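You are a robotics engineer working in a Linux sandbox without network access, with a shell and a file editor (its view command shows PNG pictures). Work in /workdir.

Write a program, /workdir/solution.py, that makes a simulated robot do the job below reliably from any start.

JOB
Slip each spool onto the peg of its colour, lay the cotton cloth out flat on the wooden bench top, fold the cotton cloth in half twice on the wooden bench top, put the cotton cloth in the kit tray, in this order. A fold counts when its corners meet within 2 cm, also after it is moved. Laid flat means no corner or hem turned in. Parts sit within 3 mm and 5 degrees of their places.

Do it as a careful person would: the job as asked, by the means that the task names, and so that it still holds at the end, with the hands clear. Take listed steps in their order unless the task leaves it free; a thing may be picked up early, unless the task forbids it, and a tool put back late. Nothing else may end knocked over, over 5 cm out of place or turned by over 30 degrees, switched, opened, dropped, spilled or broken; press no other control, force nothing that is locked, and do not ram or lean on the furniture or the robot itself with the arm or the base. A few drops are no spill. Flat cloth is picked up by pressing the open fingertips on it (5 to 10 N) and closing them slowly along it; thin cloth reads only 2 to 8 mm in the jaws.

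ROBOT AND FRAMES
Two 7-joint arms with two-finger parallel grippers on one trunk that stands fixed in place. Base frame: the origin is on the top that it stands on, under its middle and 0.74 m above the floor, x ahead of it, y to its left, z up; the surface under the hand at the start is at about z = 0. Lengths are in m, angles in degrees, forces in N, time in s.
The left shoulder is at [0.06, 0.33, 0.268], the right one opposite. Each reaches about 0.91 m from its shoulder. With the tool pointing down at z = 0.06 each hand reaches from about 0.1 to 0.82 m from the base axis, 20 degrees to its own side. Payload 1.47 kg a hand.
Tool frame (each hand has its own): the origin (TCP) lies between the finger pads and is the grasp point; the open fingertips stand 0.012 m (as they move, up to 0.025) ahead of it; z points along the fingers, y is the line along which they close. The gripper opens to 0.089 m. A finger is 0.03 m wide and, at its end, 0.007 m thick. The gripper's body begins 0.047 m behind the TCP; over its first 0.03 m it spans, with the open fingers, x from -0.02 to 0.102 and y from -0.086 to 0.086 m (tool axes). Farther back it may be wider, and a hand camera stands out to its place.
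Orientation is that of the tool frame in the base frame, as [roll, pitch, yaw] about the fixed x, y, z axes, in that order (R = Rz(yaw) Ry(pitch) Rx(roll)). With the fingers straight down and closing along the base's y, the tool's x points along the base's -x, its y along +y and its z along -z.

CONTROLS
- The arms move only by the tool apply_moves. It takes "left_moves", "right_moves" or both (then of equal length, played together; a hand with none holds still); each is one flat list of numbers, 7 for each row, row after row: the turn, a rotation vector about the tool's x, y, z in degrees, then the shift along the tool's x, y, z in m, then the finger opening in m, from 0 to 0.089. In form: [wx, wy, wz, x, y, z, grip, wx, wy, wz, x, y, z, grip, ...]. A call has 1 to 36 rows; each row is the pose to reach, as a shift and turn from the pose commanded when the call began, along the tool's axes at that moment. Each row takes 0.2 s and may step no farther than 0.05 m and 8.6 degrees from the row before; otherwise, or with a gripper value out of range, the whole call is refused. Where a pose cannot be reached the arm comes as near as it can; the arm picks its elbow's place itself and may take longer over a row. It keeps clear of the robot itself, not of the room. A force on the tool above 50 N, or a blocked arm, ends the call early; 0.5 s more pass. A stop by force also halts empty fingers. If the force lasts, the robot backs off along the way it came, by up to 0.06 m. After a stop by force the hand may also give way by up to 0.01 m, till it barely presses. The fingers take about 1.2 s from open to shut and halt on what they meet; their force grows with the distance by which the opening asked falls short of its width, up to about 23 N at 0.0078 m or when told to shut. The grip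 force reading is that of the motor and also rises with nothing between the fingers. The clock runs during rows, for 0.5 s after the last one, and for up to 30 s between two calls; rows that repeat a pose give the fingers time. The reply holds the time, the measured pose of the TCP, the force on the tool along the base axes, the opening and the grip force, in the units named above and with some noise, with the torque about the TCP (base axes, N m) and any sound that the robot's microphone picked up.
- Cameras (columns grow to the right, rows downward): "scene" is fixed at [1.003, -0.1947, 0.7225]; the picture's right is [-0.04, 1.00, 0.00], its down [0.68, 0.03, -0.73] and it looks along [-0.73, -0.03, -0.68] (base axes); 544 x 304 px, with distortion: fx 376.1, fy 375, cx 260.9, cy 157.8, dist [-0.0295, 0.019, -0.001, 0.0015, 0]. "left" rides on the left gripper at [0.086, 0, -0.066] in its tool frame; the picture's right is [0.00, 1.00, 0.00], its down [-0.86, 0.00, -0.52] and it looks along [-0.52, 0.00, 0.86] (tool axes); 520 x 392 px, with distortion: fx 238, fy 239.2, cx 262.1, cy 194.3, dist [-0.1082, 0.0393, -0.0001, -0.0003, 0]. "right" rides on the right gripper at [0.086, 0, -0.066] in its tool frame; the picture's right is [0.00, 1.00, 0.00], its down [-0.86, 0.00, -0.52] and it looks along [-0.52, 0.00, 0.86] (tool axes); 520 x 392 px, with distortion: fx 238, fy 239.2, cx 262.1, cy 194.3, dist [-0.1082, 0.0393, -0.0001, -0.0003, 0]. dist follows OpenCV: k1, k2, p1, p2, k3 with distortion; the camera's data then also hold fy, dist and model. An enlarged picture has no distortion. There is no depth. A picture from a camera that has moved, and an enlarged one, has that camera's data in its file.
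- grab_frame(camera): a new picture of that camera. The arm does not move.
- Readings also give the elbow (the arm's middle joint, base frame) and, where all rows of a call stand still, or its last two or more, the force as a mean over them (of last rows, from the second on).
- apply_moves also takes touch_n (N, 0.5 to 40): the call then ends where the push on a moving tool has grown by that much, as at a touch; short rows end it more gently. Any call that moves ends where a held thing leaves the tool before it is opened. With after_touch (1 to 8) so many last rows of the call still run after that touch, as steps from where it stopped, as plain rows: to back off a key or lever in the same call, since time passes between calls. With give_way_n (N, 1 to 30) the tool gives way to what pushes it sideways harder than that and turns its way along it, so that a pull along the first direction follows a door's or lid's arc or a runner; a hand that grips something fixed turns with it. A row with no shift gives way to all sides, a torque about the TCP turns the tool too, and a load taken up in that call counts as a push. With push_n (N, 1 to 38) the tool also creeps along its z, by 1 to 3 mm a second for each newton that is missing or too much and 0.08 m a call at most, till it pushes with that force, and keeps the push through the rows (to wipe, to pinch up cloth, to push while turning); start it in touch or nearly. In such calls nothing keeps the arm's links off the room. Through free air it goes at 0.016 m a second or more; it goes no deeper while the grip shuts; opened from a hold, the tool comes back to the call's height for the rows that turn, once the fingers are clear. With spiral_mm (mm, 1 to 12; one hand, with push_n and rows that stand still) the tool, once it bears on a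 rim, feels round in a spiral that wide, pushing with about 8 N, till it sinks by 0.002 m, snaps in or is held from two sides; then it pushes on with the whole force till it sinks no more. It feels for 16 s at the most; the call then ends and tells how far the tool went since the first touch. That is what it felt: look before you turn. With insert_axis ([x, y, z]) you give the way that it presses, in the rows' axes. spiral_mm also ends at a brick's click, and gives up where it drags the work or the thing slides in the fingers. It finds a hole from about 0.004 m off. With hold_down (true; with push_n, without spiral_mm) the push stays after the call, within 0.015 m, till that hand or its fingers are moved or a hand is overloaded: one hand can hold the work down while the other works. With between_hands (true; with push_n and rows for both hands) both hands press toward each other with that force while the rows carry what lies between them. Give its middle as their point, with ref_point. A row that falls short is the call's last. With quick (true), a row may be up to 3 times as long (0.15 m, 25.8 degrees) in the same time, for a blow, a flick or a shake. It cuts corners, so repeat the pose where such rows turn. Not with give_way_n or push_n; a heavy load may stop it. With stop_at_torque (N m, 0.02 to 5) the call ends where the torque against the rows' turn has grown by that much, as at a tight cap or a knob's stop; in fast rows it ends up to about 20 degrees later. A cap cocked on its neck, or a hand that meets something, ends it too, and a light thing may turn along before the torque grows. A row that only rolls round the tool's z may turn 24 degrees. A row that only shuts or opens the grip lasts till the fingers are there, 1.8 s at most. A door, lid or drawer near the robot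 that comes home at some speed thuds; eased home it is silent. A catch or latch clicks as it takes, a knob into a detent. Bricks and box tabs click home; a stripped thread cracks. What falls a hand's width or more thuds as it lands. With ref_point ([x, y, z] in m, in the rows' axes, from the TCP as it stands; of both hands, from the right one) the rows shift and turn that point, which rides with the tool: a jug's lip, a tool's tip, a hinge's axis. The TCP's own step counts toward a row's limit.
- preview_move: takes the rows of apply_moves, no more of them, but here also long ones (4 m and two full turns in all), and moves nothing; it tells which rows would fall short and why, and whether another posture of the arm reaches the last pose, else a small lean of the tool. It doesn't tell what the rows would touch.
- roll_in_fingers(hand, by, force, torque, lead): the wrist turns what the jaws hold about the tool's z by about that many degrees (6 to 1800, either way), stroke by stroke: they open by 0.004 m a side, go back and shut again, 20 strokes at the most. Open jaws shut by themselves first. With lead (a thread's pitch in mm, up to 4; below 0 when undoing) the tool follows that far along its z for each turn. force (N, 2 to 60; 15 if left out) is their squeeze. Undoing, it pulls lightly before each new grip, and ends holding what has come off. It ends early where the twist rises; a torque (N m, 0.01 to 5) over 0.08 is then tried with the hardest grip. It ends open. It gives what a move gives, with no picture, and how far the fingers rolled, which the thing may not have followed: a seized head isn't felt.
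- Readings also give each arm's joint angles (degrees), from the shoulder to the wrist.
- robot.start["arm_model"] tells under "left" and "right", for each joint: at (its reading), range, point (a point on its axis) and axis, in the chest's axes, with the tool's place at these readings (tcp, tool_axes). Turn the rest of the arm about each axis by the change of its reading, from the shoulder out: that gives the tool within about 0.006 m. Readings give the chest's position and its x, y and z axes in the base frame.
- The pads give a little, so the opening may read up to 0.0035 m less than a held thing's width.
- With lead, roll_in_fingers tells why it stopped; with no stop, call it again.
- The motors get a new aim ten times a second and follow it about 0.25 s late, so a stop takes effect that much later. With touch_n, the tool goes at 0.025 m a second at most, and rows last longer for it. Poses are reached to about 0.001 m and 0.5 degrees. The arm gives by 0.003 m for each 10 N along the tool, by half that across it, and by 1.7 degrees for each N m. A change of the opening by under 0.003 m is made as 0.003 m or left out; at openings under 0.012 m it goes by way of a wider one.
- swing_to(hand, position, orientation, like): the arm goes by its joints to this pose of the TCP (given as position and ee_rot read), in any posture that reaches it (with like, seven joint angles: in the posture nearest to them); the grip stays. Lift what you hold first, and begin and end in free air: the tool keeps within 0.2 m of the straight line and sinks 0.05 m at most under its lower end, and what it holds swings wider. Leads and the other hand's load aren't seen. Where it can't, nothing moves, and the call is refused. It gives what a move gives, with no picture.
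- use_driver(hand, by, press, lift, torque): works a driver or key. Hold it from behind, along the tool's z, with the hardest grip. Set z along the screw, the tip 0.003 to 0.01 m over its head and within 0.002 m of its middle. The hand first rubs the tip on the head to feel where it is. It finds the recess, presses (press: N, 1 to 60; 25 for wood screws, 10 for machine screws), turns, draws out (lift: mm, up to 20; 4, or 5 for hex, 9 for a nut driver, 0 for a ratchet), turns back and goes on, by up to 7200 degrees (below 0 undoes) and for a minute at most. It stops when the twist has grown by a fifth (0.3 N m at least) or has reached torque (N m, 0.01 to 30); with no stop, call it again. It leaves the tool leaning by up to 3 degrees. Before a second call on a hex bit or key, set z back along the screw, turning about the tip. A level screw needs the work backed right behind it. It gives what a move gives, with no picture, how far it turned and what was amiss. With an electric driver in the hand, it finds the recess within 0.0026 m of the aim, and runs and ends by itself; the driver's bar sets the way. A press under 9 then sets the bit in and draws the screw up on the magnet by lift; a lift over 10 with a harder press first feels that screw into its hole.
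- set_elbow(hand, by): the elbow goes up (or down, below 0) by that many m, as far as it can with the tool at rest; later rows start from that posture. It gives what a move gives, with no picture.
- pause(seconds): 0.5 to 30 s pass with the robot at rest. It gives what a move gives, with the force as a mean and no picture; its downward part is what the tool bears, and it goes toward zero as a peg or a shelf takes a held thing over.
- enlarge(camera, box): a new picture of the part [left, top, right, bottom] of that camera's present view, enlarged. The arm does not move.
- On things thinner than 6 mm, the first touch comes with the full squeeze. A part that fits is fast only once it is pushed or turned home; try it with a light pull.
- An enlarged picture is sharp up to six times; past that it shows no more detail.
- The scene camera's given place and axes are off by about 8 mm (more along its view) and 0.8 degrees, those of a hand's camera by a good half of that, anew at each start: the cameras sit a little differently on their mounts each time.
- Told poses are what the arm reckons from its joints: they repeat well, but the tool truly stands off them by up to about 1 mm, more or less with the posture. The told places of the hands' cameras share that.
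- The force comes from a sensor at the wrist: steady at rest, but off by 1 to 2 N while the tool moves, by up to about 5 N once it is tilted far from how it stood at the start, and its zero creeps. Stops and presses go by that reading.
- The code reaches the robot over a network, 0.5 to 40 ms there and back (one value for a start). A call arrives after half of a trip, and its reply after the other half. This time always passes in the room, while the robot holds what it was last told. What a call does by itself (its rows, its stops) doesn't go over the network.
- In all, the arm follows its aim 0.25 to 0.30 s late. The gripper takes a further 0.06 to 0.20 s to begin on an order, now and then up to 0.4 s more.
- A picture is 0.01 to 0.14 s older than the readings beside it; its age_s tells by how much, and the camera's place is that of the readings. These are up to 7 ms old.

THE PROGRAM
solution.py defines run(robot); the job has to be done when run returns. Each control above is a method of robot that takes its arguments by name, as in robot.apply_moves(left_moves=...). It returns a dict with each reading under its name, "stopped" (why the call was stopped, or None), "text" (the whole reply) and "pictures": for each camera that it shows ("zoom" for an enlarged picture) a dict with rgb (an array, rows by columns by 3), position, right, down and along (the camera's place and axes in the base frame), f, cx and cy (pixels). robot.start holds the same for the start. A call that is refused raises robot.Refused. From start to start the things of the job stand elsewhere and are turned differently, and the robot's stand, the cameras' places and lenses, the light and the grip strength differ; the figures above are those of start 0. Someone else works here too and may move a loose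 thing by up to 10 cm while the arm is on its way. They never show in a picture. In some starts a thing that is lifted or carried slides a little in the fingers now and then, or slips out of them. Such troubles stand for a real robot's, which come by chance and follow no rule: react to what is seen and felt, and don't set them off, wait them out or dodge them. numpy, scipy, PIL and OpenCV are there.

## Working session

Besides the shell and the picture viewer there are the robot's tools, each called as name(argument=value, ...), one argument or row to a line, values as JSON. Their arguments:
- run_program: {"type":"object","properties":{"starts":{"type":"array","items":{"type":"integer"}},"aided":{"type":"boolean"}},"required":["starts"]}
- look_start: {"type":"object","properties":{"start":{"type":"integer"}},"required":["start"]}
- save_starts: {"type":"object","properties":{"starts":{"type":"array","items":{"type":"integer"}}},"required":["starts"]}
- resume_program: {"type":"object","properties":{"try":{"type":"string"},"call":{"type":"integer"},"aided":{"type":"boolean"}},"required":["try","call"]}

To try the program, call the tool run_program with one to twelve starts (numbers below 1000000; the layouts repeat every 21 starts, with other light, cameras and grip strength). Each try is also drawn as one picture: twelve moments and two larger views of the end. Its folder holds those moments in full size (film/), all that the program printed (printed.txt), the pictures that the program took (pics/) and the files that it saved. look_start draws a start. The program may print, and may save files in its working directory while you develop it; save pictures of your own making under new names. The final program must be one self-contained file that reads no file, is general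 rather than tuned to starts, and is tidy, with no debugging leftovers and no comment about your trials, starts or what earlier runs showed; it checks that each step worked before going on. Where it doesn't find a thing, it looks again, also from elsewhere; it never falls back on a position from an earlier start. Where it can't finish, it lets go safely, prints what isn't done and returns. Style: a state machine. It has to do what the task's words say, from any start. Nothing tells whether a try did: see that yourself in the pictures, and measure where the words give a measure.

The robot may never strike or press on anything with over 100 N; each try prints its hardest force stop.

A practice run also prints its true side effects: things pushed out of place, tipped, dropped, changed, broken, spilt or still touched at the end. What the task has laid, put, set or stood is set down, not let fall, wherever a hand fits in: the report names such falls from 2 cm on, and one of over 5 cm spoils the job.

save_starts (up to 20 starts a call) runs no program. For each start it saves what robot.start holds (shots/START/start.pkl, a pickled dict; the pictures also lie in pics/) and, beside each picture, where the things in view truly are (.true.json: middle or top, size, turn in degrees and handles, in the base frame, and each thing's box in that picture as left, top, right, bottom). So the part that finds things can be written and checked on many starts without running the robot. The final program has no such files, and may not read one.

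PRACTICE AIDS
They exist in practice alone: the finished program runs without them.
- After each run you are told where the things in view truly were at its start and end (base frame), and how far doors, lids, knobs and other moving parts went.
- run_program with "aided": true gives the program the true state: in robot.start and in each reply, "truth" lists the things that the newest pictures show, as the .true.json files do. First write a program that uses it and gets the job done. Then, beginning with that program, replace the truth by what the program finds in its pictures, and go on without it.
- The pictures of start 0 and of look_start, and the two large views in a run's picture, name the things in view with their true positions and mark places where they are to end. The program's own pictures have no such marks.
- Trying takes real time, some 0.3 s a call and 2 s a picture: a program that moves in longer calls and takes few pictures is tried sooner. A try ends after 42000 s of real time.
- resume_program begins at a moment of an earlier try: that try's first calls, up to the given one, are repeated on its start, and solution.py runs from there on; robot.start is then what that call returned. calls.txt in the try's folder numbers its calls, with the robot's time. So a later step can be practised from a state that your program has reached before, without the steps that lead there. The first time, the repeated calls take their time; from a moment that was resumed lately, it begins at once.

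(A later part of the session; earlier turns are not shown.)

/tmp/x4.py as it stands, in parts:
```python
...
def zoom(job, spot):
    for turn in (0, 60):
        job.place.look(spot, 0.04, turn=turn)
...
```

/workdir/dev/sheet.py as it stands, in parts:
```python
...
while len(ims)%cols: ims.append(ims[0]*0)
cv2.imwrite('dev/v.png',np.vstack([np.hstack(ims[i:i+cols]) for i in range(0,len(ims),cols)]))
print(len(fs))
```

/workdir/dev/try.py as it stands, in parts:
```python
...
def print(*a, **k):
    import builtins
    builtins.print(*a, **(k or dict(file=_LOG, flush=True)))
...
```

run_program(
  starts=[400,401,402,403,404,405,406,407,408,409,410,411],
  aided=false,
)

```text
start 400: the program ran to its end; ended at 473 s after 254 calls; force stops 0; side effects: none; picture: runs/061_start400/film.png
truly, at the start (base frame, m): twine spool middle [0.298, 0.312, 0.027], turned 86.0 degrees; twine spool middle [0.398, 0.315, 0.027], turned 86.0 degrees; twine spool middle [0.316, 0.441, 0.027], turned 86.0 degrees; twine spool middle [0.414, 0.41, 0.027], turned 86.0 degrees; cotton cloth middle [0.325, -0.259, 0.025], its own corners [[0.236, -0.337, 0.003], [0.325, -0.317, 0.025], [0.4, -0.356, 0.001], [0.31, -0.148, 0.001]], 26% lying open; wooden bench top top [0.218, 0.23, 0.0], turned 90.0 degrees; kit tray top [0.36, 0.368, 0.006], turned -94.0 degrees; kit tray middle [0.391, 0.366, 0.025], turned -94.0 degrees
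truly, at the end (base frame, m): twine spool middle [0.524, 0.445, 0.027], turned 105.0 degrees; twine spool middle [0.52, 0.385, 0.027], turned 96.0 degrees; twine spool middle [0.515, 0.326, 0.027], turned 65.0 degrees; twine spool middle [0.511, 0.265, 0.027], turned 66.0 degrees; cotton cloth middle [0.351, 0.369, 0.009], its own corners [[0.275, 0.459, 0.008], [0.274, 0.458, 0.008], [0.28, 0.457, 0.007], [0.273, 0.456, 0.009]], 26% lying open; wooden bench top top [0.218, 0.23, 0.0], turned 90.0 degrees; kit tray top [0.359, 0.367, 0.006], turned -94.0 degrees; kit tray middle [0.391, 0.365, 0.025], turned -94.0 degrees
The job is done.

start 401: the program ran to its end; ended at 420 s after 222 calls; force stops 0; side effects: none; picture: runs/061_start401/film.png
truly, at the start (base frame, m): twine spool middle [0.406, 0.414, 0.027], turned -5.0 degrees; twine spool middle [0.407, 0.313, 0.027], turned -5.0 degrees; twine spool middle [0.535, 0.392, 0.027], turned -5.0 degrees; twine spool middle [0.501, 0.295, 0.027], turned -5.0 degrees; cotton cloth middle [0.31, -0.317, 0.024], its own corners [[0.234, -0.409, 0.004], [0.303, -0.358, 0.022], [0.433, -0.393, 0.01], [0.286, -0.225, 0.001]], 25% lying open; wooden bench top top [0.218, 0.18, 0.0], turned 90.0 degrees; kit tray top [0.461, 0.35, 0.006], turned 175.0 degrees; kit tray middle [0.458, 0.319, 0.025], turned 175.0 degrees
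truly, at the end (base frame, m): twine spool middle [0.538, 0.186, 0.027], turned -32.0 degrees; twine spool middle [0.478, 0.191, 0.027], turned -26.0 degrees; twine spool middle [0.419, 0.197, 0.027], turned -33.0 degrees; twine spool middle [0.359, 0.202, 0.027], turned -24.0 degrees; cotton cloth middle [0.458, 0.358, 0.009], its own corners [[0.386, 0.447, 0.007], [0.388, 0.448, 0.007], [0.38, 0.445, 0.017], [0.38, 0.448, 0.007]], 26% lying open; wooden bench top top [0.218, 0.18, 0.0], turned 90.0 degrees; kit tray top [0.462, 0.351, 0.006], turned 175.0 degrees; kit tray middle [0.459, 0.32, 0.025], turned 175.0 degrees
The job is done.

start 402: the program ran to its end; ended at 489 s after 262 calls; force stops 0; side effects: none; picture: runs/061_start402/film.png
truly, at the start (base frame, m): twine spool middle [0.243, 0.301, 0.027], turned 67.0 degrees; twine spool middle [0.339, 0.271, 0.027], turned 67.0 degrees; twine spool middle [0.303, 0.417, 0.027], turned 67.0 degrees; twine spool middle [0.385, 0.354, 0.027], turned 67.0 degrees; cotton cloth middle [0.315, -0.363, 0.024], its own corners [[0.258, -0.474, 0.001], [0.327, -0.406, 0.024], [0.368, -0.386, 0.001], [0.221, -0.314, 0.001]], 21% lying open; wooden bench top top [0.218, 0.18, 0.0], turned 90.0 degrees; kit tray top [0.32, 0.333, 0.006], turned -113.0 degrees; kit tray middle [0.349, 0.321, 0.025], turned -113.0 degrees
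truly, at the end (base frame, m): twine spool middle [0.507, 0.351, 0.027], turned 78.0 degrees; twine spool middle [0.483, 0.296, 0.027], turned 74.0 degrees; twine spool middle [0.459, 0.241, 0.027], turned 35.0 degrees; twine spool middle [0.436, 0.186, 0.027], turned 42.0 degrees; cotton cloth middle [0.314, 0.336, 0.009], its own corners [[0.27, 0.446, 0.009], [0.271, 0.445, 0.008], [0.274, 0.444, 0.007], [0.269, 0.447, 0.011]], 26% lying open; wooden bench top top [0.218, 0.18, 0.0], turned 90.0 degrees; kit tray top [0.325, 0.331, 0.006], turned -113.0 degrees; kit tray middle [0.354, 0.319, 0.025], turned -113.0 degrees
The job is done.

start 403: the program ran to its end; ended at 479 s after 251 calls; force stops 0; side effects: none; picture: runs/061_start403/film.png
truly, at the start (base frame, m): twine spool middle [0.316, 0.304, 0.027], turned 78.0 degrees; twine spool middle [0.416, 0.292, 0.027], turned 78.0 degrees; twine spool middle [0.354, 0.428, 0.027], turned 78.0 degrees; twine spool middle [0.446, 0.383, 0.027], turned 78.0 degrees; cotton cloth middle [0.267, -0.302, 0.022], its own corners [[0.166, -0.359, 0.002], [0.271, -0.348, 0.001], [0.346, -0.41, 0.001], [0.275, -0.192, 0.001]], 29% lying open; wooden bench top top [0.217, 0.18, 0.0], turned 90.0 degrees; kit tray top [0.386, 0.35, 0.006], turned -102.0 degrees; kit tray middle [0.417, 0.343, 0.025], turned -102.0 degrees
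truly, at the end (base frame, m): twine spool middle [0.563, 0.398, 0.027], turned 87.0 degrees; twine spool middle [0.549, 0.34, 0.027], turned 84.0 degrees; twine spool middle [0.536, 0.281, 0.027], turned 53.0 degrees; twine spool middle [0.523, 0.222, 0.027], turned 58.0 degrees; cotton cloth middle [0.378, 0.35, 0.009], its own corners [[0.318, 0.449, 0.007], [0.316, 0.449, 0.01], [0.315, 0.449, 0.009], [0.316, 0.449, 0.008]], 26% lying open; wooden bench top top [0.217, 0.18, 0.0], turned 90.0 degrees; kit tray top [0.388, 0.347, 0.006], turned -103.0 degrees; kit tray middle [0.419, 0.339, 0.025], turned -103.0 degrees
The job is done.

start 404: the program ran to its end; ended at 758 s after 381 calls; force stops 0; side effects: none; picture: runs/061_start404/film.png
truly, at the start (base frame, m): twine spool middle [0.446, 0.281, 0.027], turned -173.0 degrees; twine spool middle [0.423, 0.378, 0.027], turned -173.0 degrees; twine spool middle [0.316, 0.273, 0.027], turned -173.0 degrees; twine spool middle [0.328, 0.376, 0.027], turned -173.0 degrees; cotton cloth middle [0.253, -0.3, 0.022], its own corners [[0.219, -0.426, 0.018], [0.294, -0.336, 0.008], [0.326, -0.326, 0.008], [0.195, -0.239, 0.001]], 23% lying open; wooden bench top top [0.218, 0.23, 0.0], turned 90.0 degrees; kit tray top [0.379, 0.331, 0.006], turned 7.0 degrees; kit tray middle [0.375, 0.362, 0.025], turned 7.0 degrees
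truly, at the end (base frame, m): twine spool middle [0.27, 0.483, 0.027], turned -124.0 degrees; twine spool middle [0.329, 0.489, 0.027], turned -151.0 degrees; twine spool middle [0.389, 0.496, 0.027], turned -136.0 degrees; twine spool middle [0.449, 0.502, 0.027], turned -160.0 degrees; cotton cloth middle [0.366, 0.335, 0.009], its own corners [[0.275, 0.403, 0.012], [0.276, 0.411, 0.007], [0.274, 0.409, 0.007], [0.276, 0.407, 0.008]], 26% lying open; wooden bench top top [0.218, 0.23, 0.0], turned 90.0 degrees; kit tray top [0.376, 0.335, 0.006], turned 6.0 degrees; kit tray middle [0.372, 0.367, 0.025], turned 6.0 degrees
The job is done.

start 405: the program ran to its end; ended at 502 s after 264 calls; force stops 0; side effects: none; picture: runs/061_start405/film.png
truly, at the start (base frame, m): twine spool middle [0.376, 0.237, 0.027], turned 150.0 degrees; twine spool middle [0.416, 0.329, 0.027], turned 150.0 degrees; twine spool middle [0.268, 0.31, 0.027], turned 150.0 degrees; twine spool middle [0.339, 0.385, 0.027], turned 150.0 degrees; cotton cloth middle [0.23, -0.342, 0.025], its own corners [[0.204, -0.465, 0.001], [0.276, -0.387, 0.001], [0.287, -0.361, 0.003], [0.178, -0.259, 0.001]], 24% lying open; kit tray top [0.352, 0.318, 0.006], turned -30.0 degrees; kit tray middle [0.368, 0.345, 0.025], turned -30.0 degrees
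truly, at the end (base frame, m): twine spool middle [0.359, 0.506, 0.027], turned -164.0 degrees; twine spool middle [0.41, 0.476, 0.027], turned 172.0 degrees; twine spool middle [0.462, 0.445, 0.027], turned 170.0 degrees; twine spool middle [0.513, 0.414, 0.027], turned 146.0 degrees; cotton cloth middle [0.348, 0.332, 0.009], its own corners [[0.311, 0.443, 0.009], [0.312, 0.442, 0.01], [0.317, 0.443, 0.007], [0.312, 0.447, 0.008]], 27% lying open; wooden bench top top [0.167, 0.18, 0.0], turned 90.0 degrees; kit tray top [0.355, 0.324, 0.006], turned -31.0 degrees; kit tray middle [0.371, 0.351, 0.025], turned -31.0 degrees
The job is done.

start 406: the program ran to its end; ended at 372 s after 201 calls; force stops 0; side effects: none; picture: runs/061_start406/film.png
truly, at the start (base frame, m): twine spool middle [0.463, 0.205, 0.027], turned -132.0 degrees; twine spool middle [0.382, 0.264, 0.027], turned -132.0 degrees; twine spool middle [0.369, 0.114, 0.027], turned -132.0 degrees; twine spool middle [0.311, 0.2, 0.027], turned -132.0 degrees; cotton cloth middle [0.285, -0.361, 0.022], its own corners [[0.199, -0.453, 0.001], [0.303, -0.394, 0.001], [0.412, -0.392, 0.008], [0.206, -0.273, 0.001]], 29% lying open; wooden bench top top [0.218, 0.13, 0.0], turned 90.0 degrees; kit tray top [0.38, 0.199, 0.006], turned 48.0 degrees; kit tray middle [0.356, 0.22, 0.025], turned 48.0 degrees
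truly, at the end (base frame, m): twine spool middle [0.204, 0.238, 0.027], turned -148.0 degrees; twine spool middle [0.244, 0.282, 0.027], turned -136.0 degrees; twine spool middle [0.285, 0.327, 0.027], turned -98.0 degrees; twine spool middle [0.325, 0.371, 0.027], turned -96.0 degrees; cotton cloth middle [0.377, 0.201, 0.009], its own corners [[0.374, 0.323, 0.008], [0.367, 0.316, 0.008], [0.368, 0.316, 0.007], [0.371, 0.323, 0.008]], 26% lying open; wooden bench top top [0.218, 0.13, 0.0], turned 90.0 degrees; kit tray top [0.382, 0.198, 0.006], turned 48.0 degrees; kit tray middle [0.358, 0.219, 0.025], turned 48.0 degrees
The job is done.

start 407: the program ran to its end; ended at 421 s after 220 calls; force stops 0; side effects: none; picture: runs/061_start407/film.png
truly, at the start (base frame, m): twine spool middle [0.391, 0.236, 0.027], turned 158.0 degrees; twine spool middle [0.418, 0.333, 0.027], turned 158.0 degrees; twine spool middle [0.274, 0.293, 0.027], turned 158.0 degrees; twine spool middle [0.334, 0.377, 0.027], turned 158.0 degrees; cotton cloth middle [0.264, -0.358, 0.026], its own corners [[0.221, -0.457, 0.001], [0.3, -0.385, 0.001], [0.396, -0.385, 0.001], [0.187, -0.276, 0.001]], 27% lying open; wooden bench top top [0.218, 0.18, 0.0], turned 90.0 degrees; kit tray top [0.357, 0.313, 0.006], turned -22.0 degrees; kit tray middle [0.368, 0.342, 0.025], turned -22.0 degrees
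truly, at the end (base frame, m): twine spool middle [0.336, 0.499, 0.027], turned -155.0 degrees; twine spool middle [0.391, 0.474, 0.027], turned -174.0 degrees; twine spool middle [0.446, 0.451, 0.027], turned -176.0 degrees; twine spool middle [0.501, 0.427, 0.027], turned 160.0 degrees; cotton cloth middle [0.344, 0.32, 0.009], its own corners [[0.301, 0.427, 0.009], [0.303, 0.43, 0.007], [0.298, 0.429, 0.007], [0.302, 0.428, 0.008]], 26% lying open; wooden bench top top [0.218, 0.18, 0.0], turned 90.0 degrees; kit tray top [0.356, 0.317, 0.006], turned -23.0 degrees; kit tray middle [0.368, 0.346, 0.025], turned -23.0 degrees
The job is done.

start 408: the program ran to its end; ended at 482 s after 264 calls; force stops 0; side effects: none; picture: runs/061_start408/film.png
truly, at the start (base frame, m): twine spool middle [0.312, 0.392, 0.027], turned 31.0 degrees; twine spool middle [0.373, 0.311, 0.027], turned 31.0 degrees; twine spool middle [0.428, 0.451, 0.027], turned 31.0 degrees; twine spool middle [0.459, 0.352, 0.027], turned 31.0 degrees; cotton cloth middle [0.263, -0.359, 0.02], its own corners [[0.218, -0.48, 0.011], [0.309, -0.404, 0.001], [0.345, -0.399, 0.018], [0.201, -0.288, 0.001]], 28% lying open; wooden bench top top [0.218, 0.18, 0.0], turned 90.0 degrees; kit tray top [0.394, 0.373, 0.006], turned -149.0 degrees; kit tray middle [0.41, 0.346, 0.025], turned -149.0 degrees
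truly, at the end (base frame, m): twine spool middle [0.554, 0.283, 0.027], turned 12.0 degrees; twine spool middle [0.501, 0.253, 0.027], turned 25.0 degrees; twine spool middle [0.45, 0.221, 0.027], turned -2.0 degrees; twine spool middle [0.4, 0.189, 0.027], turned 5.0 degrees; cotton cloth middle [0.387, 0.365, 0.009], its own corners [[0.276, 0.393, 0.015], [0.277, 0.399, 0.007], [0.271, 0.396, 0.008], [0.27, 0.393, 0.008]], 26% lying open; wooden bench top top [0.218, 0.18, 0.0], turned 90.0 degrees; kit tray top [0.394, 0.372, 0.006], turned -149.0 degrees; kit tray middle [0.41, 0.345, 0.025], turned -149.0 degrees
spread: no safe path
The job is done.

start 409: the program ran to its end; ended at 374 s after 204 calls; force stops 0; side effects: none; picture: runs/061_start409/film.png
truly, at the start (base frame, m): twine spool middle [0.357, 0.366, 0.027], turned -21.0 degrees; twine spool middle [0.331, 0.269, 0.027], turned -21.0 degrees; twine spool middle [0.475, 0.311, 0.027], turned -21.0 degrees; twine spool middle [0.416, 0.226, 0.027], turned -21.0 degrees; cotton cloth middle [0.227, -0.374, 0.025], its own corners [[0.157, -0.471, 0.001], [0.247, -0.443, 0.018], [0.344, -0.434, 0.002], [0.171, -0.297, 0.001]], 24% lying open; wooden bench top top [0.217, 0.13, 0.0], turned 90.0 degrees; kit tray top [0.392, 0.29, 0.006], turned 159.0 degrees; kit tray middle [0.381, 0.261, 0.025], turned 159.0 degrees
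truly, at the end (base frame, m): twine spool middle [0.422, 0.112, 0.027], turned -59.0 degrees; twine spool middle [0.367, 0.132, 0.027], turned -41.0 degrees; twine spool middle [0.31, 0.154, 0.027], turned -52.0 degrees; twine spool middle [0.254, 0.174, 0.027], turned -44.0 degrees; cotton cloth middle [0.375, 0.296, 0.009], its own corners [[0.323, 0.402, 0.008], [0.321, 0.401, 0.008], [0.322, 0.4, 0.007], [0.322, 0.401, 0.009]], 26% lying open; wooden bench top top [0.217, 0.13, 0.0], turned 90.0 degrees; kit tray top [0.393, 0.291, 0.006], turned 160.0 degrees; kit tray middle [0.382, 0.262, 0.025], turned 160.0 degrees
The job is done.

start 410: the program ran to its end; ended at 546 s after 287 calls; force stops 0; side effects: none; picture: runs/061_start410/film.png
truly, at the start (base frame, m): twine spool middle [0.465, 0.252, 0.027], turned 161.0 degrees; twine spool middle [0.489, 0.35, 0.027], turned 161.0 degrees; twine spool middle [0.346, 0.304, 0.027], turned 161.0 degrees; twine spool middle [0.402, 0.391, 0.027], turned 161.0 degrees; cotton cloth middle [0.314, -0.249, 0.024], its own corners [[0.254, -0.363, 0.001], [0.33, -0.294, 0.026], [0.389, -0.289, 0.011], [0.25, -0.18, 0.001]], 22% lying open; wooden bench top top [0.218, 0.23, 0.0], turned 90.0 degrees; kit tray top [0.428, 0.327, 0.006], turned -19.0 degrees; kit tray middle [0.438, 0.357, 0.025], turned -19.0 degrees
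truly, at the end (base frame, m): twine spool middle [0.401, 0.512, 0.027], turned -154.0 degrees; twine spool middle [0.457, 0.49, 0.027], turned 179.0 degrees; twine spool middle [0.514, 0.469, 0.027], turned -180.0 degrees; twine spool middle [0.569, 0.447, 0.027], turned 162.0 degrees; cotton cloth middle [0.419, 0.341, 0.009], its own corners [[0.372, 0.442, 0.013], [0.367, 0.445, 0.013], [0.372, 0.446, 0.007], [0.367, 0.443, 0.014]], 26% lying open; wooden bench top top [0.218, 0.23, 0.0], turned 90.0 degrees; kit tray top [0.428, 0.332, 0.006], turned -21.0 degrees; kit tray middle [0.44, 0.361, 0.025], turned -21.0 degrees
The job is done.

start 411: the program ran to its end; ended at 472 s after 275 calls; force stops 0; side effects: none; picture: runs/061_start411/film.png
truly, at the start (base frame, m): twine spool middle [0.453, 0.334, 0.027], turned -102.0 degrees; twine spool middle [0.353, 0.344, 0.027], turned -102.0 degrees; twine spool middle [0.417, 0.208, 0.027], turned -102.0 degrees; twine spool middle [0.324, 0.253, 0.027], turned -102.0 degrees; cotton cloth middle [0.312, -0.343, 0.026], its own corners [[0.224, -0.427, 0.013], [0.313, -0.405, 0.001], [0.407, -0.431, 0.004], [0.303, -0.241, 0.001]], 24% lying open; wooden bench top top [0.218, 0.18, 0.0], turned 90.0 degrees; kit tray top [0.384, 0.287, 0.006], turned 78.0 degrees; kit tray middle [0.353, 0.293, 0.025], turned 78.0 degrees
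truly, at the end (base frame, m): twine spool middle [0.455, 0.334, 0.027], turned -102.0 degrees; twine spool middle [0.224, 0.289, 0.027], turned -119.0 degrees; twine spool middle [0.419, 0.208, 0.027], turned -102.0 degrees; twine spool middle [0.297, 0.309, 0.027], turned -65.0 degrees; cotton cloth middle [0.312, -0.343, 0.026], its own corners [[0.224, -0.427, 0.013], [0.313, -0.405, 0.001], [0.407, -0.431, 0.004], [0.303, -0.241, 0.001]], 24% lying open; wooden bench top top [0.218, 0.18, 0.0], turned 90.0 degrees; kit tray top [0.385, 0.287, 0.006], turned 78.0 degrees; kit tray middle [0.354, 0.293, 0.025], turned 78.0 degrees
mount_spools: stopped in row 7 (left hand): the held thing left the tool; the commanded pose is now the measured one
Not done: spools on their pegs, cloth laid quite flat, cloth folded twice, cloth in the tray
```

```bash
cd /workdir; ls runs/061_start411 runs/061_start411/pics | head -80; cat runs/061_start411/printed.txt; cut -c1-170 runs/061_start411/calls.txt | sed -n 1,140p
```

```text
runs/061_start411:
calls.txt
film
film.png
pics
printed.txt
solution.py

runs/061_start411/pics:
000_left.json
000_left.png
000_right.json
000_right.png
000_scene.json
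000_scene.png
004_left.json
004_left.png
005_right.json
005_right.png
009_left.json
009_left.png
010_right.json
010_right.png
013_left.json
013_left.png
014_right.json
014_right.png
017_left.json
017_left.png
018_right.json
018_right.png
021_zoom.json
021_zoom.png
026_zoom.json
026_zoom.png
032_zoom.json
032_zoom.png
041_zoom.json
041_zoom.png
051_zoom.json
051_zoom.png
053_zoom.json
053_zoom.png
068_zoom.json
068_zoom.png
071_zoom.json
071_zoom.png
089_zoom.json
089_zoom.png
091_zoom.json
091_zoom.png
108_zoom.json
108_zoom.png
111_zoom.json
111_zoom.png
127_zoom.json
127_zoom.png
130_zoom.json
130_zoom.png
146_zoom.json
146_zoom.png
148_zoom.json
148_zoom.png
164_zoom.json
164_zoom.png
166_zoom.json
166_zoom.png
182_zoom.json
182_zoom.png
184_zoom.json
184_zoom.png
200_zoom.json
200_zoom.png
202_zoom.json
202_zoom.png
218_zoom.json
218_zoom.png
220_zoom.json
220_zoom.png
235_zoom.json
mount_spools: stopped in row 7 (left hand): the held thing left the tool; the commanded pose is now the measured one
Not done: spools on their pegs, cloth laid quite flat, cloth folded twice, cloth in the tray
1 2.8 s swing_to
2 8.2 s swing_to
3 8.2 s grab_frame
4 8.2 s grab_frame
5 11.6 s swing_to
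6 14.1 s swing_to
7 14.1 s grab_frame
8 14.1 s grab_frame
9 16.5 s swing_to
10 18.9 s swing_to
11 18.9 s grab_frame
12 19.0 s grab_frame
13 20.4 s apply_moves
14 20.4 s grab_frame
15 20.4 s grab_frame
16 27.3 s apply_moves
17 27.4 s enlarge
18 29.7 s swing_to
19 31.1 s swing_to
20 32.4 s apply_moves
21 32.5 s enlarge
22 34.1 s apply_moves
23 35.9 s apply_moves
24 37.5 s apply_moves
25 39.2 s apply_moves
26 39.2 s enlarge
27 40.5 s apply_moves
28 42.5 s apply_moves
29 45.6 s apply_moves
30 46.8 s apply_moves
31 47.7 s apply_moves
32 48.9 s apply_moves
33 48.9 s enlarge
34 50.3 s apply_moves
35 52.1 s apply_moves
36 53.7 s apply_moves
37 55.4 s apply_moves
38 57.0 s apply_moves
39 58.0 s apply_moves
40 60.0 s apply_moves
41 60.0 s enlarge
42 64.2 s swing_to
43 64.2 s enlarge
44 68.1 s swing_to
45 69.3 s apply_moves
46 70.4 s apply_moves
47 72.8 s apply_moves
48 74.4 s apply_moves
49 76.3 s apply_moves
50 77.5 s apply_moves
51 80.5 s apply_moves
52 81.7 s apply_moves
53 82.7 s apply_moves
54 84.6 s apply_moves
55 84.6 s enlarge
56 88.8 s swing_to
57 88.8 s enlarge
58 92.7 s swing_to
59 94.0 s apply_moves
60 95.2 s apply_moves
61 98.1 s apply_moves
62 99.7 s apply_moves
63 101.7 s apply_moves
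64 103.0 s apply_moves
65 106.4 s apply_moves
66 107.8 s apply_moves
67 108.7 s apply_moves
68 109.5 s apply_moves
69 111.2 s swing_to
70 112.5 s apply_moves
71 112.5 s enlarge
72 116.9 s swing_to
73 116.9 s enlarge
74 120.9 s swing_to
75 122.1 s apply_moves
76 123.2 s apply_moves
77 126.2 s apply_moves
78 128.0 s apply_moves
79 129.9 s apply_moves
80 131.3 s apply_moves
81 135.1 s apply_moves
82 136.2 s apply_moves
83 137.2 s apply_moves
84 138.0 s apply_moves
85 139.5 s swing_to
86 140.8 s apply_moves
87 140.8 s enlarge
88 145.2 s swing_to
89 145.2 s enlarge
90 149.1 s swing_to
91 150.3 s apply_moves
92 151.4 s apply_moves
93 154.4 s apply_moves
94 156.2 s apply_moves
95 158.3 s apply_moves
96 159.7 s apply_moves
97 163.5 s apply_moves
98 164.6 s apply_moves
99 165.6 s apply_moves
100 166.4 s apply_moves
101 168.1 s swing_to
102 169.4 s apply_moves
103 169.4 s enlarge
104 173.7 s swing_to
105 173.7 s enlarge
106 177.6 s swing_to
107 178.8 s apply_moves
108 179.9 s apply_moves
109 182.9 s apply_moves
110 184.7 s apply_moves
111 186.8 s apply_moves
112 188.2 s apply_moves
113 192.0 s apply_moves
114 193.2 s apply_moves
115 194.3 s apply_moves
116 195.1 s apply_moves
117 196.8 s swing_to
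118 198.1 s apply_moves
119 198.1 s enlarge
120 202.4 s swing_to
121 202.4 s enlarge
122 206.4 s swing_to
123 207.6 s apply_moves
124 208.7 s apply_moves
125 211.7 s apply_moves
126 213.3 s apply_moves
127 215.4 s apply_moves
128 216.8 s apply_moves
129 220.2 s apply_moves
130 221.3 s apply_moves
131 222.3 s apply_moves
132 223.1 s apply_moves
133 224.8 s swing_to
134 226.1 s apply_moves
135 226.1 s enlarge
136 230.4 s swing_to
137 230.4 s enlarge
138 234.3 s swing_to
139 235.5 s apply_moves
140 236.7 s apply_moves
```

View /workdir/runs/061_start411/film.png

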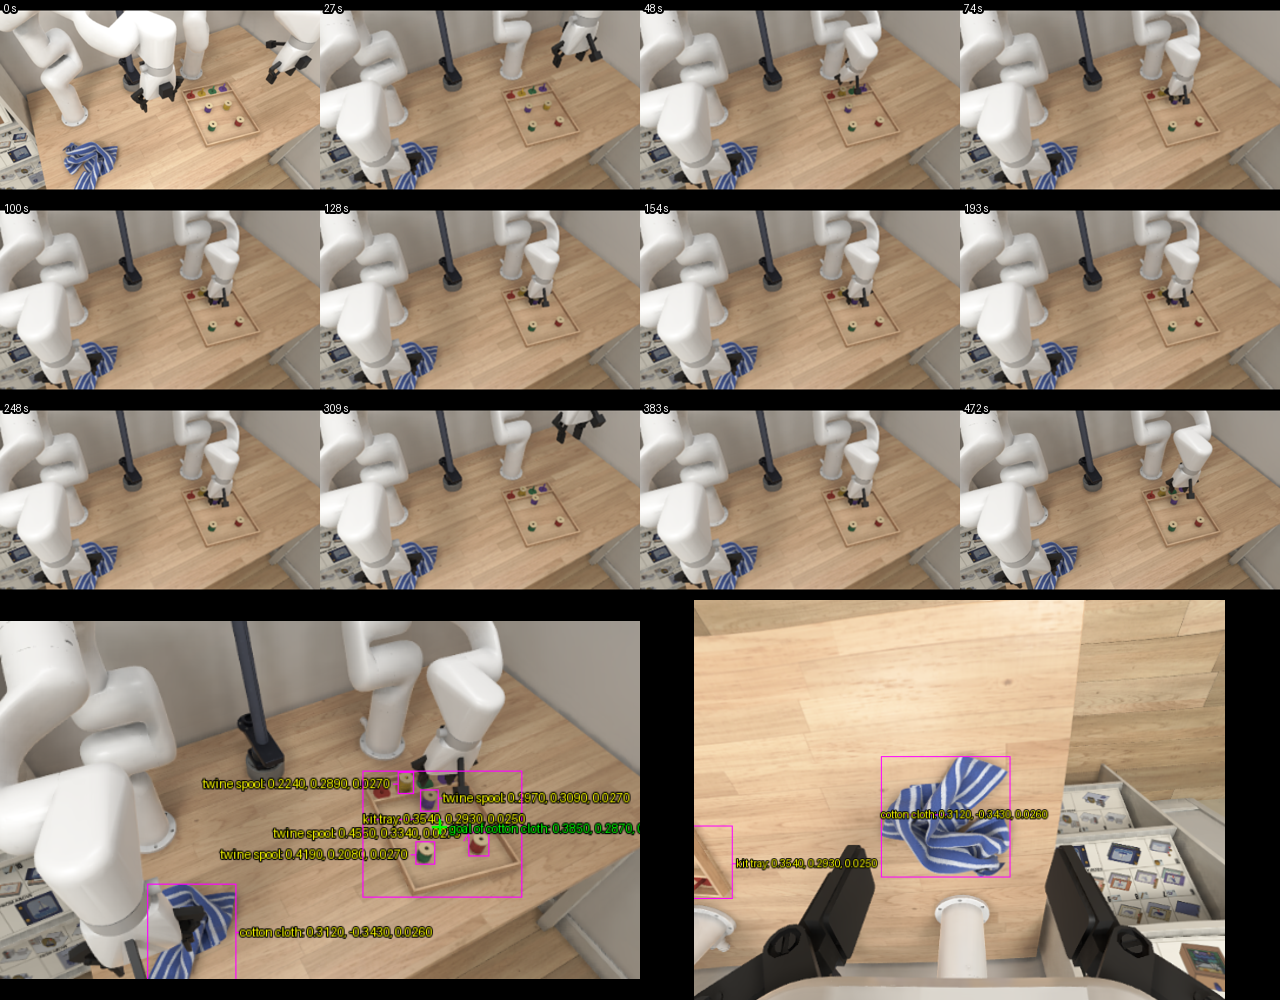

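```bash
cd /workdir; cat src/c_kit.py src/f_spools.py
```

```text
# ---------------------------------------------------------------- finding the tray and the spools

COLOURS = {'purple': (0.11, 0.72), 'green': (-0.62, -0.12), 'yellow': (0.01, -0.61), 'red': (0.62, 0.08)}
CREAM = (-0.1, 0.02)
TRAY_FLOOR, LYING, SPOOL_TOP = 0.006, 0.026, 0.048
PEG_PITCH = 0.06


def fit_circle(chart, inner, centre, radius, slack):
    """The middle of a circle of about this radius within which `inner` is high."""
    rays = np.array([towards(a) for a in range(0, 360, 6)])
    for reach in (slack, slack / 2):
        radii = radius + np.linspace(-reach, reach, 41)
        fall = -np.gradient(chart.read(inner, centre + rays[:, None] * radii[:, None]), axis=1)
        edge, terms = radii[fall.argmax(1)], np.c_[rays, np.ones(len(rays))]
        weight = sharp = np.clip(fall.max(1), 1e-6, np.median(fall.max(1)) + 1e-6)
        for _ in range(8):
            fit = np.linalg.lstsq(terms * weight[:, None], edge * weight, rcond=None)[0]
            weight = sharp / np.hypot(1, (terms @ fit - edge) / 0.0003)
        centre, radius = centre + fit[:2], fit[2]
    return centre


def find_spools(view, centre, half, z=SPOOL_TOP):
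    """Upright spools with their top at this height: an even ring, cream or overexposed, round a dark hole."""
    chart = Chart(centre, half, float(np.clip(half / 200, 0.0004, 0.0012)))
    rgb, inside = view.sample(chart.points, z)
    light = np.log(blur(rgb, 0.7).min(-1))
    ring = chart.ring_mean(light, 0.0075, 0.0135)
    rough = np.sqrt(np.maximum(chart.ring_mean(light ** 2, 0.0075, 0.0135) - ring ** 2, 0))
    colour = chart.ring_mean(rgb, 0.0075, 0.0135)
    cream = ((off_tint(colour, CREAM) < 0.15) | ((colour * view.wood).min(-1) > 215)) & (chart.ring_mean(inside, 0, 0.0135) > 0.99)
    score = np.minimum(ring - chart.ring_mean(light, 0, 0.004), 0.9) - 3 * rough
    return [fit_circle(chart, -blur(np.exp(light), 1), point, 0.005, 0.0025) for point in chart.peaks(score * cream, 0.15, 0.02)]


def find_discs(view, centre, half):
    """The coloured discs at the feet of empty pegs, as (place, colour)."""
    chart = Chart(centre, half, float(np.clip(half / 150, 0.0005, 0.0015)))
    rgb = blur(view.sample(chart.points, TRAY_FLOOR + 0.001)[0], 1)
    found = []
    for colour, wanted in COLOURS.items():
        match = off_tint(rgb, wanted) < 0.3
        score = chart.ring_mean(match, 0, 0.018) - chart.ring_mean(match, 0.024, 0.03)
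        for point in chart.peaks(score, 0.72, 0.03):
            found.append((fit_circle(chart, tint(rgb) @ unit(wanted), point, 0.021, 0.004), colour))
    return found


def twine_colour(view, spot):
    """The colour on the side of an upright spool that faces the camera, or None."""
    facing = bearing(view.position[:2] - spot)
    around = np.array([[spot + 0.014 * towards(facing + a) for a in range(-50, 51, 5)]] * 12)
    rgb = view.sample(around, np.linspace(TRAY_FLOOR + 0.006, SPOOL_TOP - 0.01, 12)[:, None])[0]
    shares = {colour: np.mean(off_tint(rgb, wanted) < 0.33) for colour, wanted in COLOURS.items()}
    colour = max(shares, key=shares.get)
    return colour if shares[colour] > 0.3 else None


def find_toppled(view, centre, half, tray):
    """Spools that lie on their sides, as (middle, likelier heading of the axis).

    Each is a square of twine between two cream flanges. The disc of its colour and upright spools count neither for nor against it.
    """
    chart = Chart(centre, half, float(np.clip(half / 100, 0.0006, 0.002)))
    rgb = blur(view.sample(chart.points, LYING)[0], 1)
    cream = off_tint(rgb, CREAM) < np.minimum(off_tint(rgb, (0, 0)), 0.15)
    axes, found = range(0, 180, 6), []
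    flanges = np.array([chart.band_mean(cream, axis, 0.0175, 0.021, 0.012) for axis in axes])
    for colour in tray.empty():
        disc_seen = tray.pegs[colour] + (view.position[:2] - tray.pegs[colour]) * (LYING - TRAY_FLOOR) / view.position[2]
        apart = np.min([np.linalg.norm(chart.points - other, axis=-1) for other in [disc_seen, *tray.loose]], axis=0)
        twine = np.where(off_tint(rgb, COLOURS[colour]) < 0.33, apart > 0.023, -1.0)
        score = np.array([chart.band_mean(twine, axis, 0, 0.0165, 0.0155) for axis in axes]) + 0.2 * flanges
        turn, row, column = np.unravel_index(score.argmax(), score.shape)
        if score.max() > 0.3:
            found.append((chart.points[row, column], axes[turn]))
    return found


class Tray:
    """The kit tray, placed by its row of pegs. `across` points from the pegs to the large compartment."""

    def __init__(self, pegs, colours, across):
        self.pegs, self.colours = dict(zip(colours, pegs)), colours
        self.along = unit(pegs[-1] - pegs[0])
        self.across = perp(self.along) * np.sign(perp(self.along) @ across)
        self.row = np.mean(pegs, axis=0)
        self.centre = self.row + 0.1275 * self.across
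        self.bay = self.row + 0.159 * self.across
        self.filled, self.loose, self.toppled = [], [], []

    def empty(self):
        return [colour for colour in self.colours if colour not in self.filled]

    def distance(self, points):
        """How far these points are outside the tray."""
        local = np.abs((np.asarray(points) - self.centre) @ np.array([self.along, self.across]).T)
        return np.linalg.norm(np.maximum(local - [0.131, 0.161], 0), axis=-1)

    def holds(self, points, half=0.138):
        """Whether all of these points are in the large compartment, or within `half` of its middle."""
        return np.abs((points - self.bay) @ np.array([self.along, self.across]).T).max() < half

    def cramped(self):
        """Where spools are off their pegs without room for the fingers all round."""
        spots = self.loose + self.toppled
        return [spot for spot in spots if not self.holds(spot, 0.085) or sum(dist(spot, other) < 0.05 for other in spots) > 1]

    def rim_balls(self):
        """The rim, as rows of place and radius."""
        corners = self.centre + np.array([[1, 1], [-1, 1], [-1, -1], [1, -1]]) * [0.128, 0.158] @ [self.along, self.across]
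        rim = np.vstack([np.linspace(a, b, 30, endpoint=False) for a, b in zip(corners, np.roll(corners, 1, axis=0))])
        return [[*point, 0.014, 0.008] for point in rim]

    def spool_balls(self, colours):
        """The pegs, with spools on those of these colours."""
        pegs = [[*peg, z, 0.004] for peg in self.pegs.values() for z in (0.02, 0.03, 0.04, 0.05)]
        return pegs + [[*self.pegs[colour], 0.036, 0.02] for colour in colours]


def find_tray(view, centre, half, before=None):
    """The tray with its filled pegs and loose spools, or None. `before` tells the colours of pegs that are covered."""
    spools = find_spools(view, centre, half)
    marks = [(point, colour) for point, colour in find_discs(view, centre, half) if all(dist(point, s) > 0.012 for s in spools)]
    marks += [(point, None) for point in spools if before]
    best, most = None, 1.97 if before else 2.5
    for ((a, _), (b, _)), (i, j) in itertools.product(itertools.permutations(marks, 2), itertools.combinations(range(4), 2)):
        if abs(dist(a, b) - (j - i) * PEG_PITCH) > 0.01:
            continue
        slots = a + np.outer(np.arange(4) - i, (b - a) / (j - i))
        hits = {k: mark for k, slot in enumerate(slots) for mark in marks if dist(mark[0], slot) < 0.007}
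        colours = before.colours if before else [colour for _, colour in hits.values()]
        if len(set(colours)) < 4 or any(colour not in (None, colours[k]) for k, (_, colour) in hits.items()):
            continue
        step, first = np.polyfit(list(hits), [point for point, _ in hits.values()], 1)
        pegs = first + np.outer(np.arange(4) - 1.5, unit(step) * PEG_PITCH) + 1.5 * step
        loose = [s for s in spools if np.linalg.norm(pegs - s, axis=1).min() > 0.007]
        if before:
            side = perp(step) * np.sign(perp(before.along) @ before.across)
            worth = len(hits) - dist(pegs, list(before.pegs.values()))
        else:
            side, worth = sum((s - first for s in loose), np.zeros(2)), len(hits) * bool(loose)
        if worth > most:
            best, most = Tray(pegs, colours, side), worth
            best.filled, best.loose = [colours[k] for k, (_, colour) in hits.items() if colour is None], loose
    return best


# ---------------------------------------------------------------- putting spools on pegs

class Spools:
    """Heights here are those of the middle of the finger pads, or of the fingertips where a waypoint names these."""
    LOOK, CARRY, HOLD = 0.135, 0.104, 0.04
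    SEATED, OVER_RIM = 0.06, 0.029
    JAWS, ACROSS, ENDWISE = 0.056, 0.038, 0.047
    TILTS = range(0, 33, 4)
    TIP_UP = 76

    def __init__(self, rig, place):
        self.rig, self.place, self.eyes = rig, place, place.eyes
        self.hand = min(HANDS, key=lambda h: dist(rig.arm[h].base, place.tray.centre))

    def way(self, spot, z, tilt, **more):
        """The pads over this spot, with the fingers tilted towards the arm's base."""
        azimuth = self.rig.arm[self.hand].azimuth(spot)
        lean = -tilt * towards(azimuth)
        return dict(p=[*spot, z] - 0.012 * tool_axes(azimuth + 180, *lean)[:, 2], yaw=azimuth + 180, lean=lean, **more)

    def height(self):
        return self.rig.position(self.hand)[2] + 0.012 * self.rig.axes(self.hand)[2, 2]

    def tilt_for(self, *spots):
        """The least tilt with which the hand can go down at each of these spots in turn."""
        for tilt in self.TILTS:
            if self.rig.can({self.hand: [self.way(spot, z, tilt) for spot in spots for z in (self.CARRY, self.HOLD, self.CARRY + 0.01)]}):
                return tilt
        raise Trouble('a spool or its peg is out of reach')

    def holds(self, widest=ACROSS):
        return self.rig.grip[self.hand] < 0.01 and 0.026 < self.rig.width(self.hand) < widest

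    def mount(self, spot):
        """Takes the spool that stands at about this spot to the peg of its colour."""
        rig, hand = self.rig, self.hand
        if not any(self.place.alone(hand, self.way(spot, self.LOOK, tilt, grip=self.JAWS)) for tilt in self.TILTS):
            raise Trouble('a spool is out of reach')
        view = self.eyes.close(hand, spot, 0.035, (TRAY_FLOOR, SPOOL_TOP))
        spot = min(find_spools(view, spot, 0.035), key=lambda seen: dist(seen, spot), default=None)
        colour = None if spot is None else twine_colour(view, spot)
        if colour is None:
            raise Trouble('the spool is not where it was')
        tilt = self.tilt_for(spot, self.place.tray.pegs[colour])
        rig.go({hand: [self.way(spot, self.CARRY, tilt), self.way(spot, 0.068, tilt, step=0.02)]})
        rig.go({hand: self.way(spot, self.HOLD, tilt, step=0.005)}, touch_n=7)
        rig.move({hand: dict(grip=0.0)})
        try:
            self.deliver(colour, tilt)
        except Trouble:
            self.put_down(tilt)
            raise
        rig.move({hand: dict(grip=0.045)})
        rig.go({hand: dict(z=self.CARRY + 0.012)})

    def deliver(self, colour, tilt):
        rig, hand = self.rig, self.hand
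        for _ in range(3):
            if not self.holds():
                raise Trouble('no spool in the fingers')
            peg = self.place.tray.pegs[colour]
            rig.go({hand: [dict(z=max(rig.position(hand)[2], self.CARRY + 0.012)), self.way(peg, self.CARRY, tilt)]})
            view = self.eyes.close(hand, peg, 0.04, (TRAY_FLOOR,))
            found = [seen for seen, own in find_discs(view, peg, 0.05) if own == colour]
            if not found:
                self.place.see_tray(hand, grip=0.0)
            elif self.slip_on(found[0], tilt):
                return
        raise Trouble('the spool does not go onto its peg')

    def slip_on(self, peg, tilt):
        rig, hand = self.rig, self.hand
        rig.go({hand: [self.way(peg, self.CARRY - 0.004, tilt), dict(rows=2)]})
        for force in (3, 9):
            if self.height() > self.SEATED:
                rig.move({hand: dict(z=0.05, step=0.004)}, touch_n=force)
        if self.height() > self.SEATED and self.holds():
            rig.move({hand: dict(rows=4)}, push_n=8, spiral_mm=5, insert_axis=(-rig.axes(hand)[2]).tolist())
        if self.HOLD + 0.004 < self.height() < 0.079:
            rig.move({hand: dict(z=0.05, step=0.004)}, touch_n=6)
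        return self.holds() and self.height() < self.SEATED

    def put_down(self, tilt):
        """Sets a spool that is still in the fingers on a free part of the tray's floor."""
        rig, hand, tray = self.rig, self.hand, self.place.tray
        if self.holds(self.ENDWISE):
            spots = [tray.bay + 0.065 * (i * tray.along + j * tray.across) for i, j in itertools.product((-1, 0, 1), repeat=2)]
            spots.sort(key=lambda spot: 0.2 * dist(spot, tray.bay) - min([dist(spot, other) for other in tray.loose + tray.toppled] + [0.09]))
            for spot in spots:
                ways = [dict(z=max(rig.position(hand)[2], self.CARRY + 0.012)), self.way(spot, self.CARRY, tilt)]
                if rig.can({hand: ways}, {hand: dict(z=0.033)}):
                    rig.move({hand: ways})
                    break
            rig.move({hand: dict(z=0.033, step=0.005)}, touch_n=3)
        rig.move({hand: dict(grip=self.JAWS)})

    def locate(self, spot):
        """The middle of the spool at about this spot and the headings across which it can be gripped, from straight above."""
        view = self.place.look(spot, 0.06, turn=90)
        found = [(middle, (axis, axis + 90)) for middle, axis in find_toppled(view, spot, 0.06, self.place.tray)]
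        found += [(middle, range(0, 180, 20)) for middle in find_spools(view, spot, 0.06)]
        middle, headings = min(found, key=lambda seen: dist(seen[0], spot), default=(None, None))
        if not found or dist(middle, spot) > 0.025:
            raise Trouble('the spool is not where it was')
        return middle, headings

    def lift_out(self, spot):
        """Takes a spool out of a tight place, a toppled one by its ends if the fingers fit there, and sets it down in the open."""
        spot, headings = self.locate(spot)
        try:
            self.take(spot, headings[::-1], (0, 12, -12, 24, -24), self.ENDWISE)
        finally:
            self.put_down(0)
        self.rig.go({self.hand: dict(z=self.CARRY + 0.012, ease=True)})

    def stand_up(self, spot):
        """Takes a toppled spool round its twine, tips it upright by leaning the hand the other way, and stands it in the tray."""
        try:
            lean = self.take(*self.locate(spot), (28, 20, 14), self.ACROSS)
            with self.rig.minding(self.place.tray.spool_balls(self.place.tray.filled)):
                self.stand(self.TIP_UP - lean)
        except Trouble:
            self.put_down(0)
            raise

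    def take(self, spot, headings, leans, widest):
        """Grips across each of these headings in turn, the fingers leaning along it, till they hold the spool. Returns that lean."""
        rig, hand, tray = self.rig, self.hand, self.place.tray
        others = [[*other, 0.034, 0.019] for other in tray.loose + tray.toppled if dist(other, spot) > 0.025]
        low = self.OVER_RIM if tray.distance(spot) < 0.04 and not tray.holds(spot, 0.09) else 0.011
        with rig.minding(tray.spool_balls(tray.filled) + others):
            for heading in headings:
                for lean, yaw in itertools.product(leans, (heading, heading + 180)):
                    way = dict(tip=[*(spot + 0.005 * np.sign(lean) * towards(yaw)), low], yaw=yaw, lean=lean * towards(yaw),
                               grip=self.JAWS, step=0.005)
                    if self.place.alone(hand, at_height(way, 0.07), {hand: [way, dict(grip=widest - 0.005), dict(z=0.1)]}):
                        if self.close_on(way, widest):
                            return lean
                        break
        raise Trouble('the fingers did not get hold of the spool')

    def close_on(self, way, widest):
        """Goes down to this waypoint and grips, unless a finger lands high. Returns whether a spool came up, and the tray did not."""
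        rig, hand = self.rig, self.hand
        rig.move({hand: dict(rows=3)})
        free = rig.borne(hand)
        if rig.move({hand: way}, touch_n=4):
            rig.move({hand: dict(by=[0, 0, 0.004])})
        if rig.position(hand)[2] + fingertips(rig.pose(hand))[2] < self.OVER_RIM + 0.004:
            rig.set_jaws([hand], 0.0)
        if self.holds(widest):
            rig.move({hand: [dict(by=[0, 0, 0.012], step=0.004), dict(rows=4)]})
            if rig.borne(hand) < free - 1.2:
                rig.move({hand: [dict(by=[0, 0, -0.012], step=0.004), dict(grip=self.JAWS)]})
        rig.move({hand: [dict(grip=0.0 if self.holds(widest) else self.JAWS), dict(z=0.1, step=0.02)]})
        return self.holds(widest)

    def stand(self, lean):
        rig, hand, bay = self.rig, self.hand, self.place.tray.bay
        for turn in (180, 135, -135, 90, -90, 45, -45, 25, -25):
            yaw = rig.arm[hand].azimuth(bay) + turn
            way = dict(tip=[*(bay - 0.04 * towards(yaw)), 0.01], yaw=yaw, lean=-lean * towards(yaw), step=0.004)
            off = {hand: [dict(grip=self.JAWS), dict(by=[*(0.03 * towards(yaw)), 0.045], step=0.015), dict(z=0.14)]}
            if self.place.alone(hand, at_height(way, 0.09), {hand: way}, off):
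                rig.go({hand: at_height(way, 0.042, step=0.015)})
                rig.move({hand: way}, touch_n=3)
                rig.move({hand: dict(grip=self.JAWS)})
                return rig.go(off)
        raise Trouble('there is no way to stand the spool up')
```

```bash
cd /workdir; python3 - <<'E'
import cv2,glob,numpy as np
fs=sorted(glob.glob('runs/061_start411/pics/*zoom.png')); print([f[-12:-9] for f in fs])
ims=[]
for f in fs[:12]:
    i=cv2.imread(f); i=cv2.resize(i,(400,int(400*i.shape[0]/i.shape[1]))); i=cv2.copyMakeBorder(i[:330],0,max(330-i.shape[0],0),0,0,0); cv2.putText(i,f[-12:-9],(4,18),0,0.6,(0,0,0),2); ims.append(i)
cv2.imwrite('dev/v.png',np.vstack([np.hstack(ims[k:k+4]) for k in (0,4,8)]))
E
cat runs/061_start411/pics/041_zoom.json; tail -42 runs/061_start411/calls.txt | tr '\n' ';'; cat dev/resume.py
```

```text
['021', '026', '032', '041', '051', '053', '068', '071', '089', '091', '108', '111', '127', '130', '146', '148', '164', '166', '182', '184', '200', '202', '218', '220', '235', '238', '253', '255', '270', '272', '287', '290', '305', '307']
{"position": [0.4081, 0.2273, 0.2127], "right": [-0.2868, -0.958, 0.0017], "down": [-0.8172, 0.2456, 0.5215], "along": [-0.5, 0.1481, -0.8533], "f": 989.4, "cx": 262.3, "cy": 300.4, "age_s": 0.036}234 403.6 s swing_to;235 404.8 s apply_moves;236 406.0 s apply_moves;237 408.3 s apply_moves;238 409.9 s apply_moves;239 411.9 s apply_moves;240 413.0 s apply_moves;241 416.0 s apply_moves;242 417.2 s apply_moves;243 418.1 s apply_moves;244 418.9 s apply_moves;245 420.6 s swing_to;246 421.9 s apply_moves;247 421.9 s enlarge;248 426.4 s swing_to;249 426.4 s enlarge;250 430.3 s swing_to;251 431.4 s apply_moves;252 432.6 s apply_moves;253 435.0 s apply_moves;254 436.5 s apply_moves;255 438.5 s apply_moves;256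 439.7 s apply_moves;257 442.7 s apply_moves;258 444.1 s apply_moves;259 445.0 s apply_moves;260 446.0 s apply_moves;261 447.7 s swing_to;262 449.0 s apply_moves;263 449.0 s enlarge;264 453.4 s swing_to;265 453.4 s enlarge;266 457.4 s swing_to;267 458.5 s apply_moves;268 459.7 s apply_moves;269 462.0 s apply_moves;270 463.6 s apply_moves;271 465.6 s apply_moves;272 466.7 s apply_moves;273 469.8 s apply_moves;274 470.9 s apply_moves;275 471.9 s apply_moves;

def resumed(robot, folder):
    """A Job for a resumed try, with what the earlier try had found."""
    import glob
    s0 = pickle.load(open(f'/workdir/shots/{START % 21}/start.pkl', 'rb'))
    for k in ('arm_model', 'chest position'):
        if k not in robot.start: robot.start[k] = s0[k]
    if 'left_position' not in robot.start: robot.start.update({k: v for k, v in robot.pause(seconds=0.5).items() if k != 'pictures'})
    job = Dev.job = Job(robot); place = job.place; L = open(folder + '/log.txt').read().split('\n')
    line = [l for l in L if l.startswith('SURVEY')][0]
    job.rig.front, job.rig.right_edge = float([l for l in L if l.startswith('FRONT')][0].split()[1]), int(line.split()[4]) / 1000
    for h in HANDS:
        x = pickle.load(open(sorted(glob.glob(folder + f'/k*_{h}.pkl'))[-1], 'rb'))
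        place.eyes.fix[h], place.eyes.wood[h] = x['fix'], x['wood']
        place.eyes.wide(h)
    spools = [l for l in L if l.startswith('SPOOLS')][-1]
    pegs = np.array(eval(spools.split('pegs')[1])) / 1000
    place.tray = Tray(pegs, eval(spools.split('filled')[1].split('pegs')[0]), np.array(eval(line.split('tray')[1].split('cloth')[0])) / 1000 - pegs.mean(0))
    place.cloth_at = np.array(Dev.cloth['centre'][:2]); job.spreading.laid = True; job.steps = ['haul'] * 2
    return job
```

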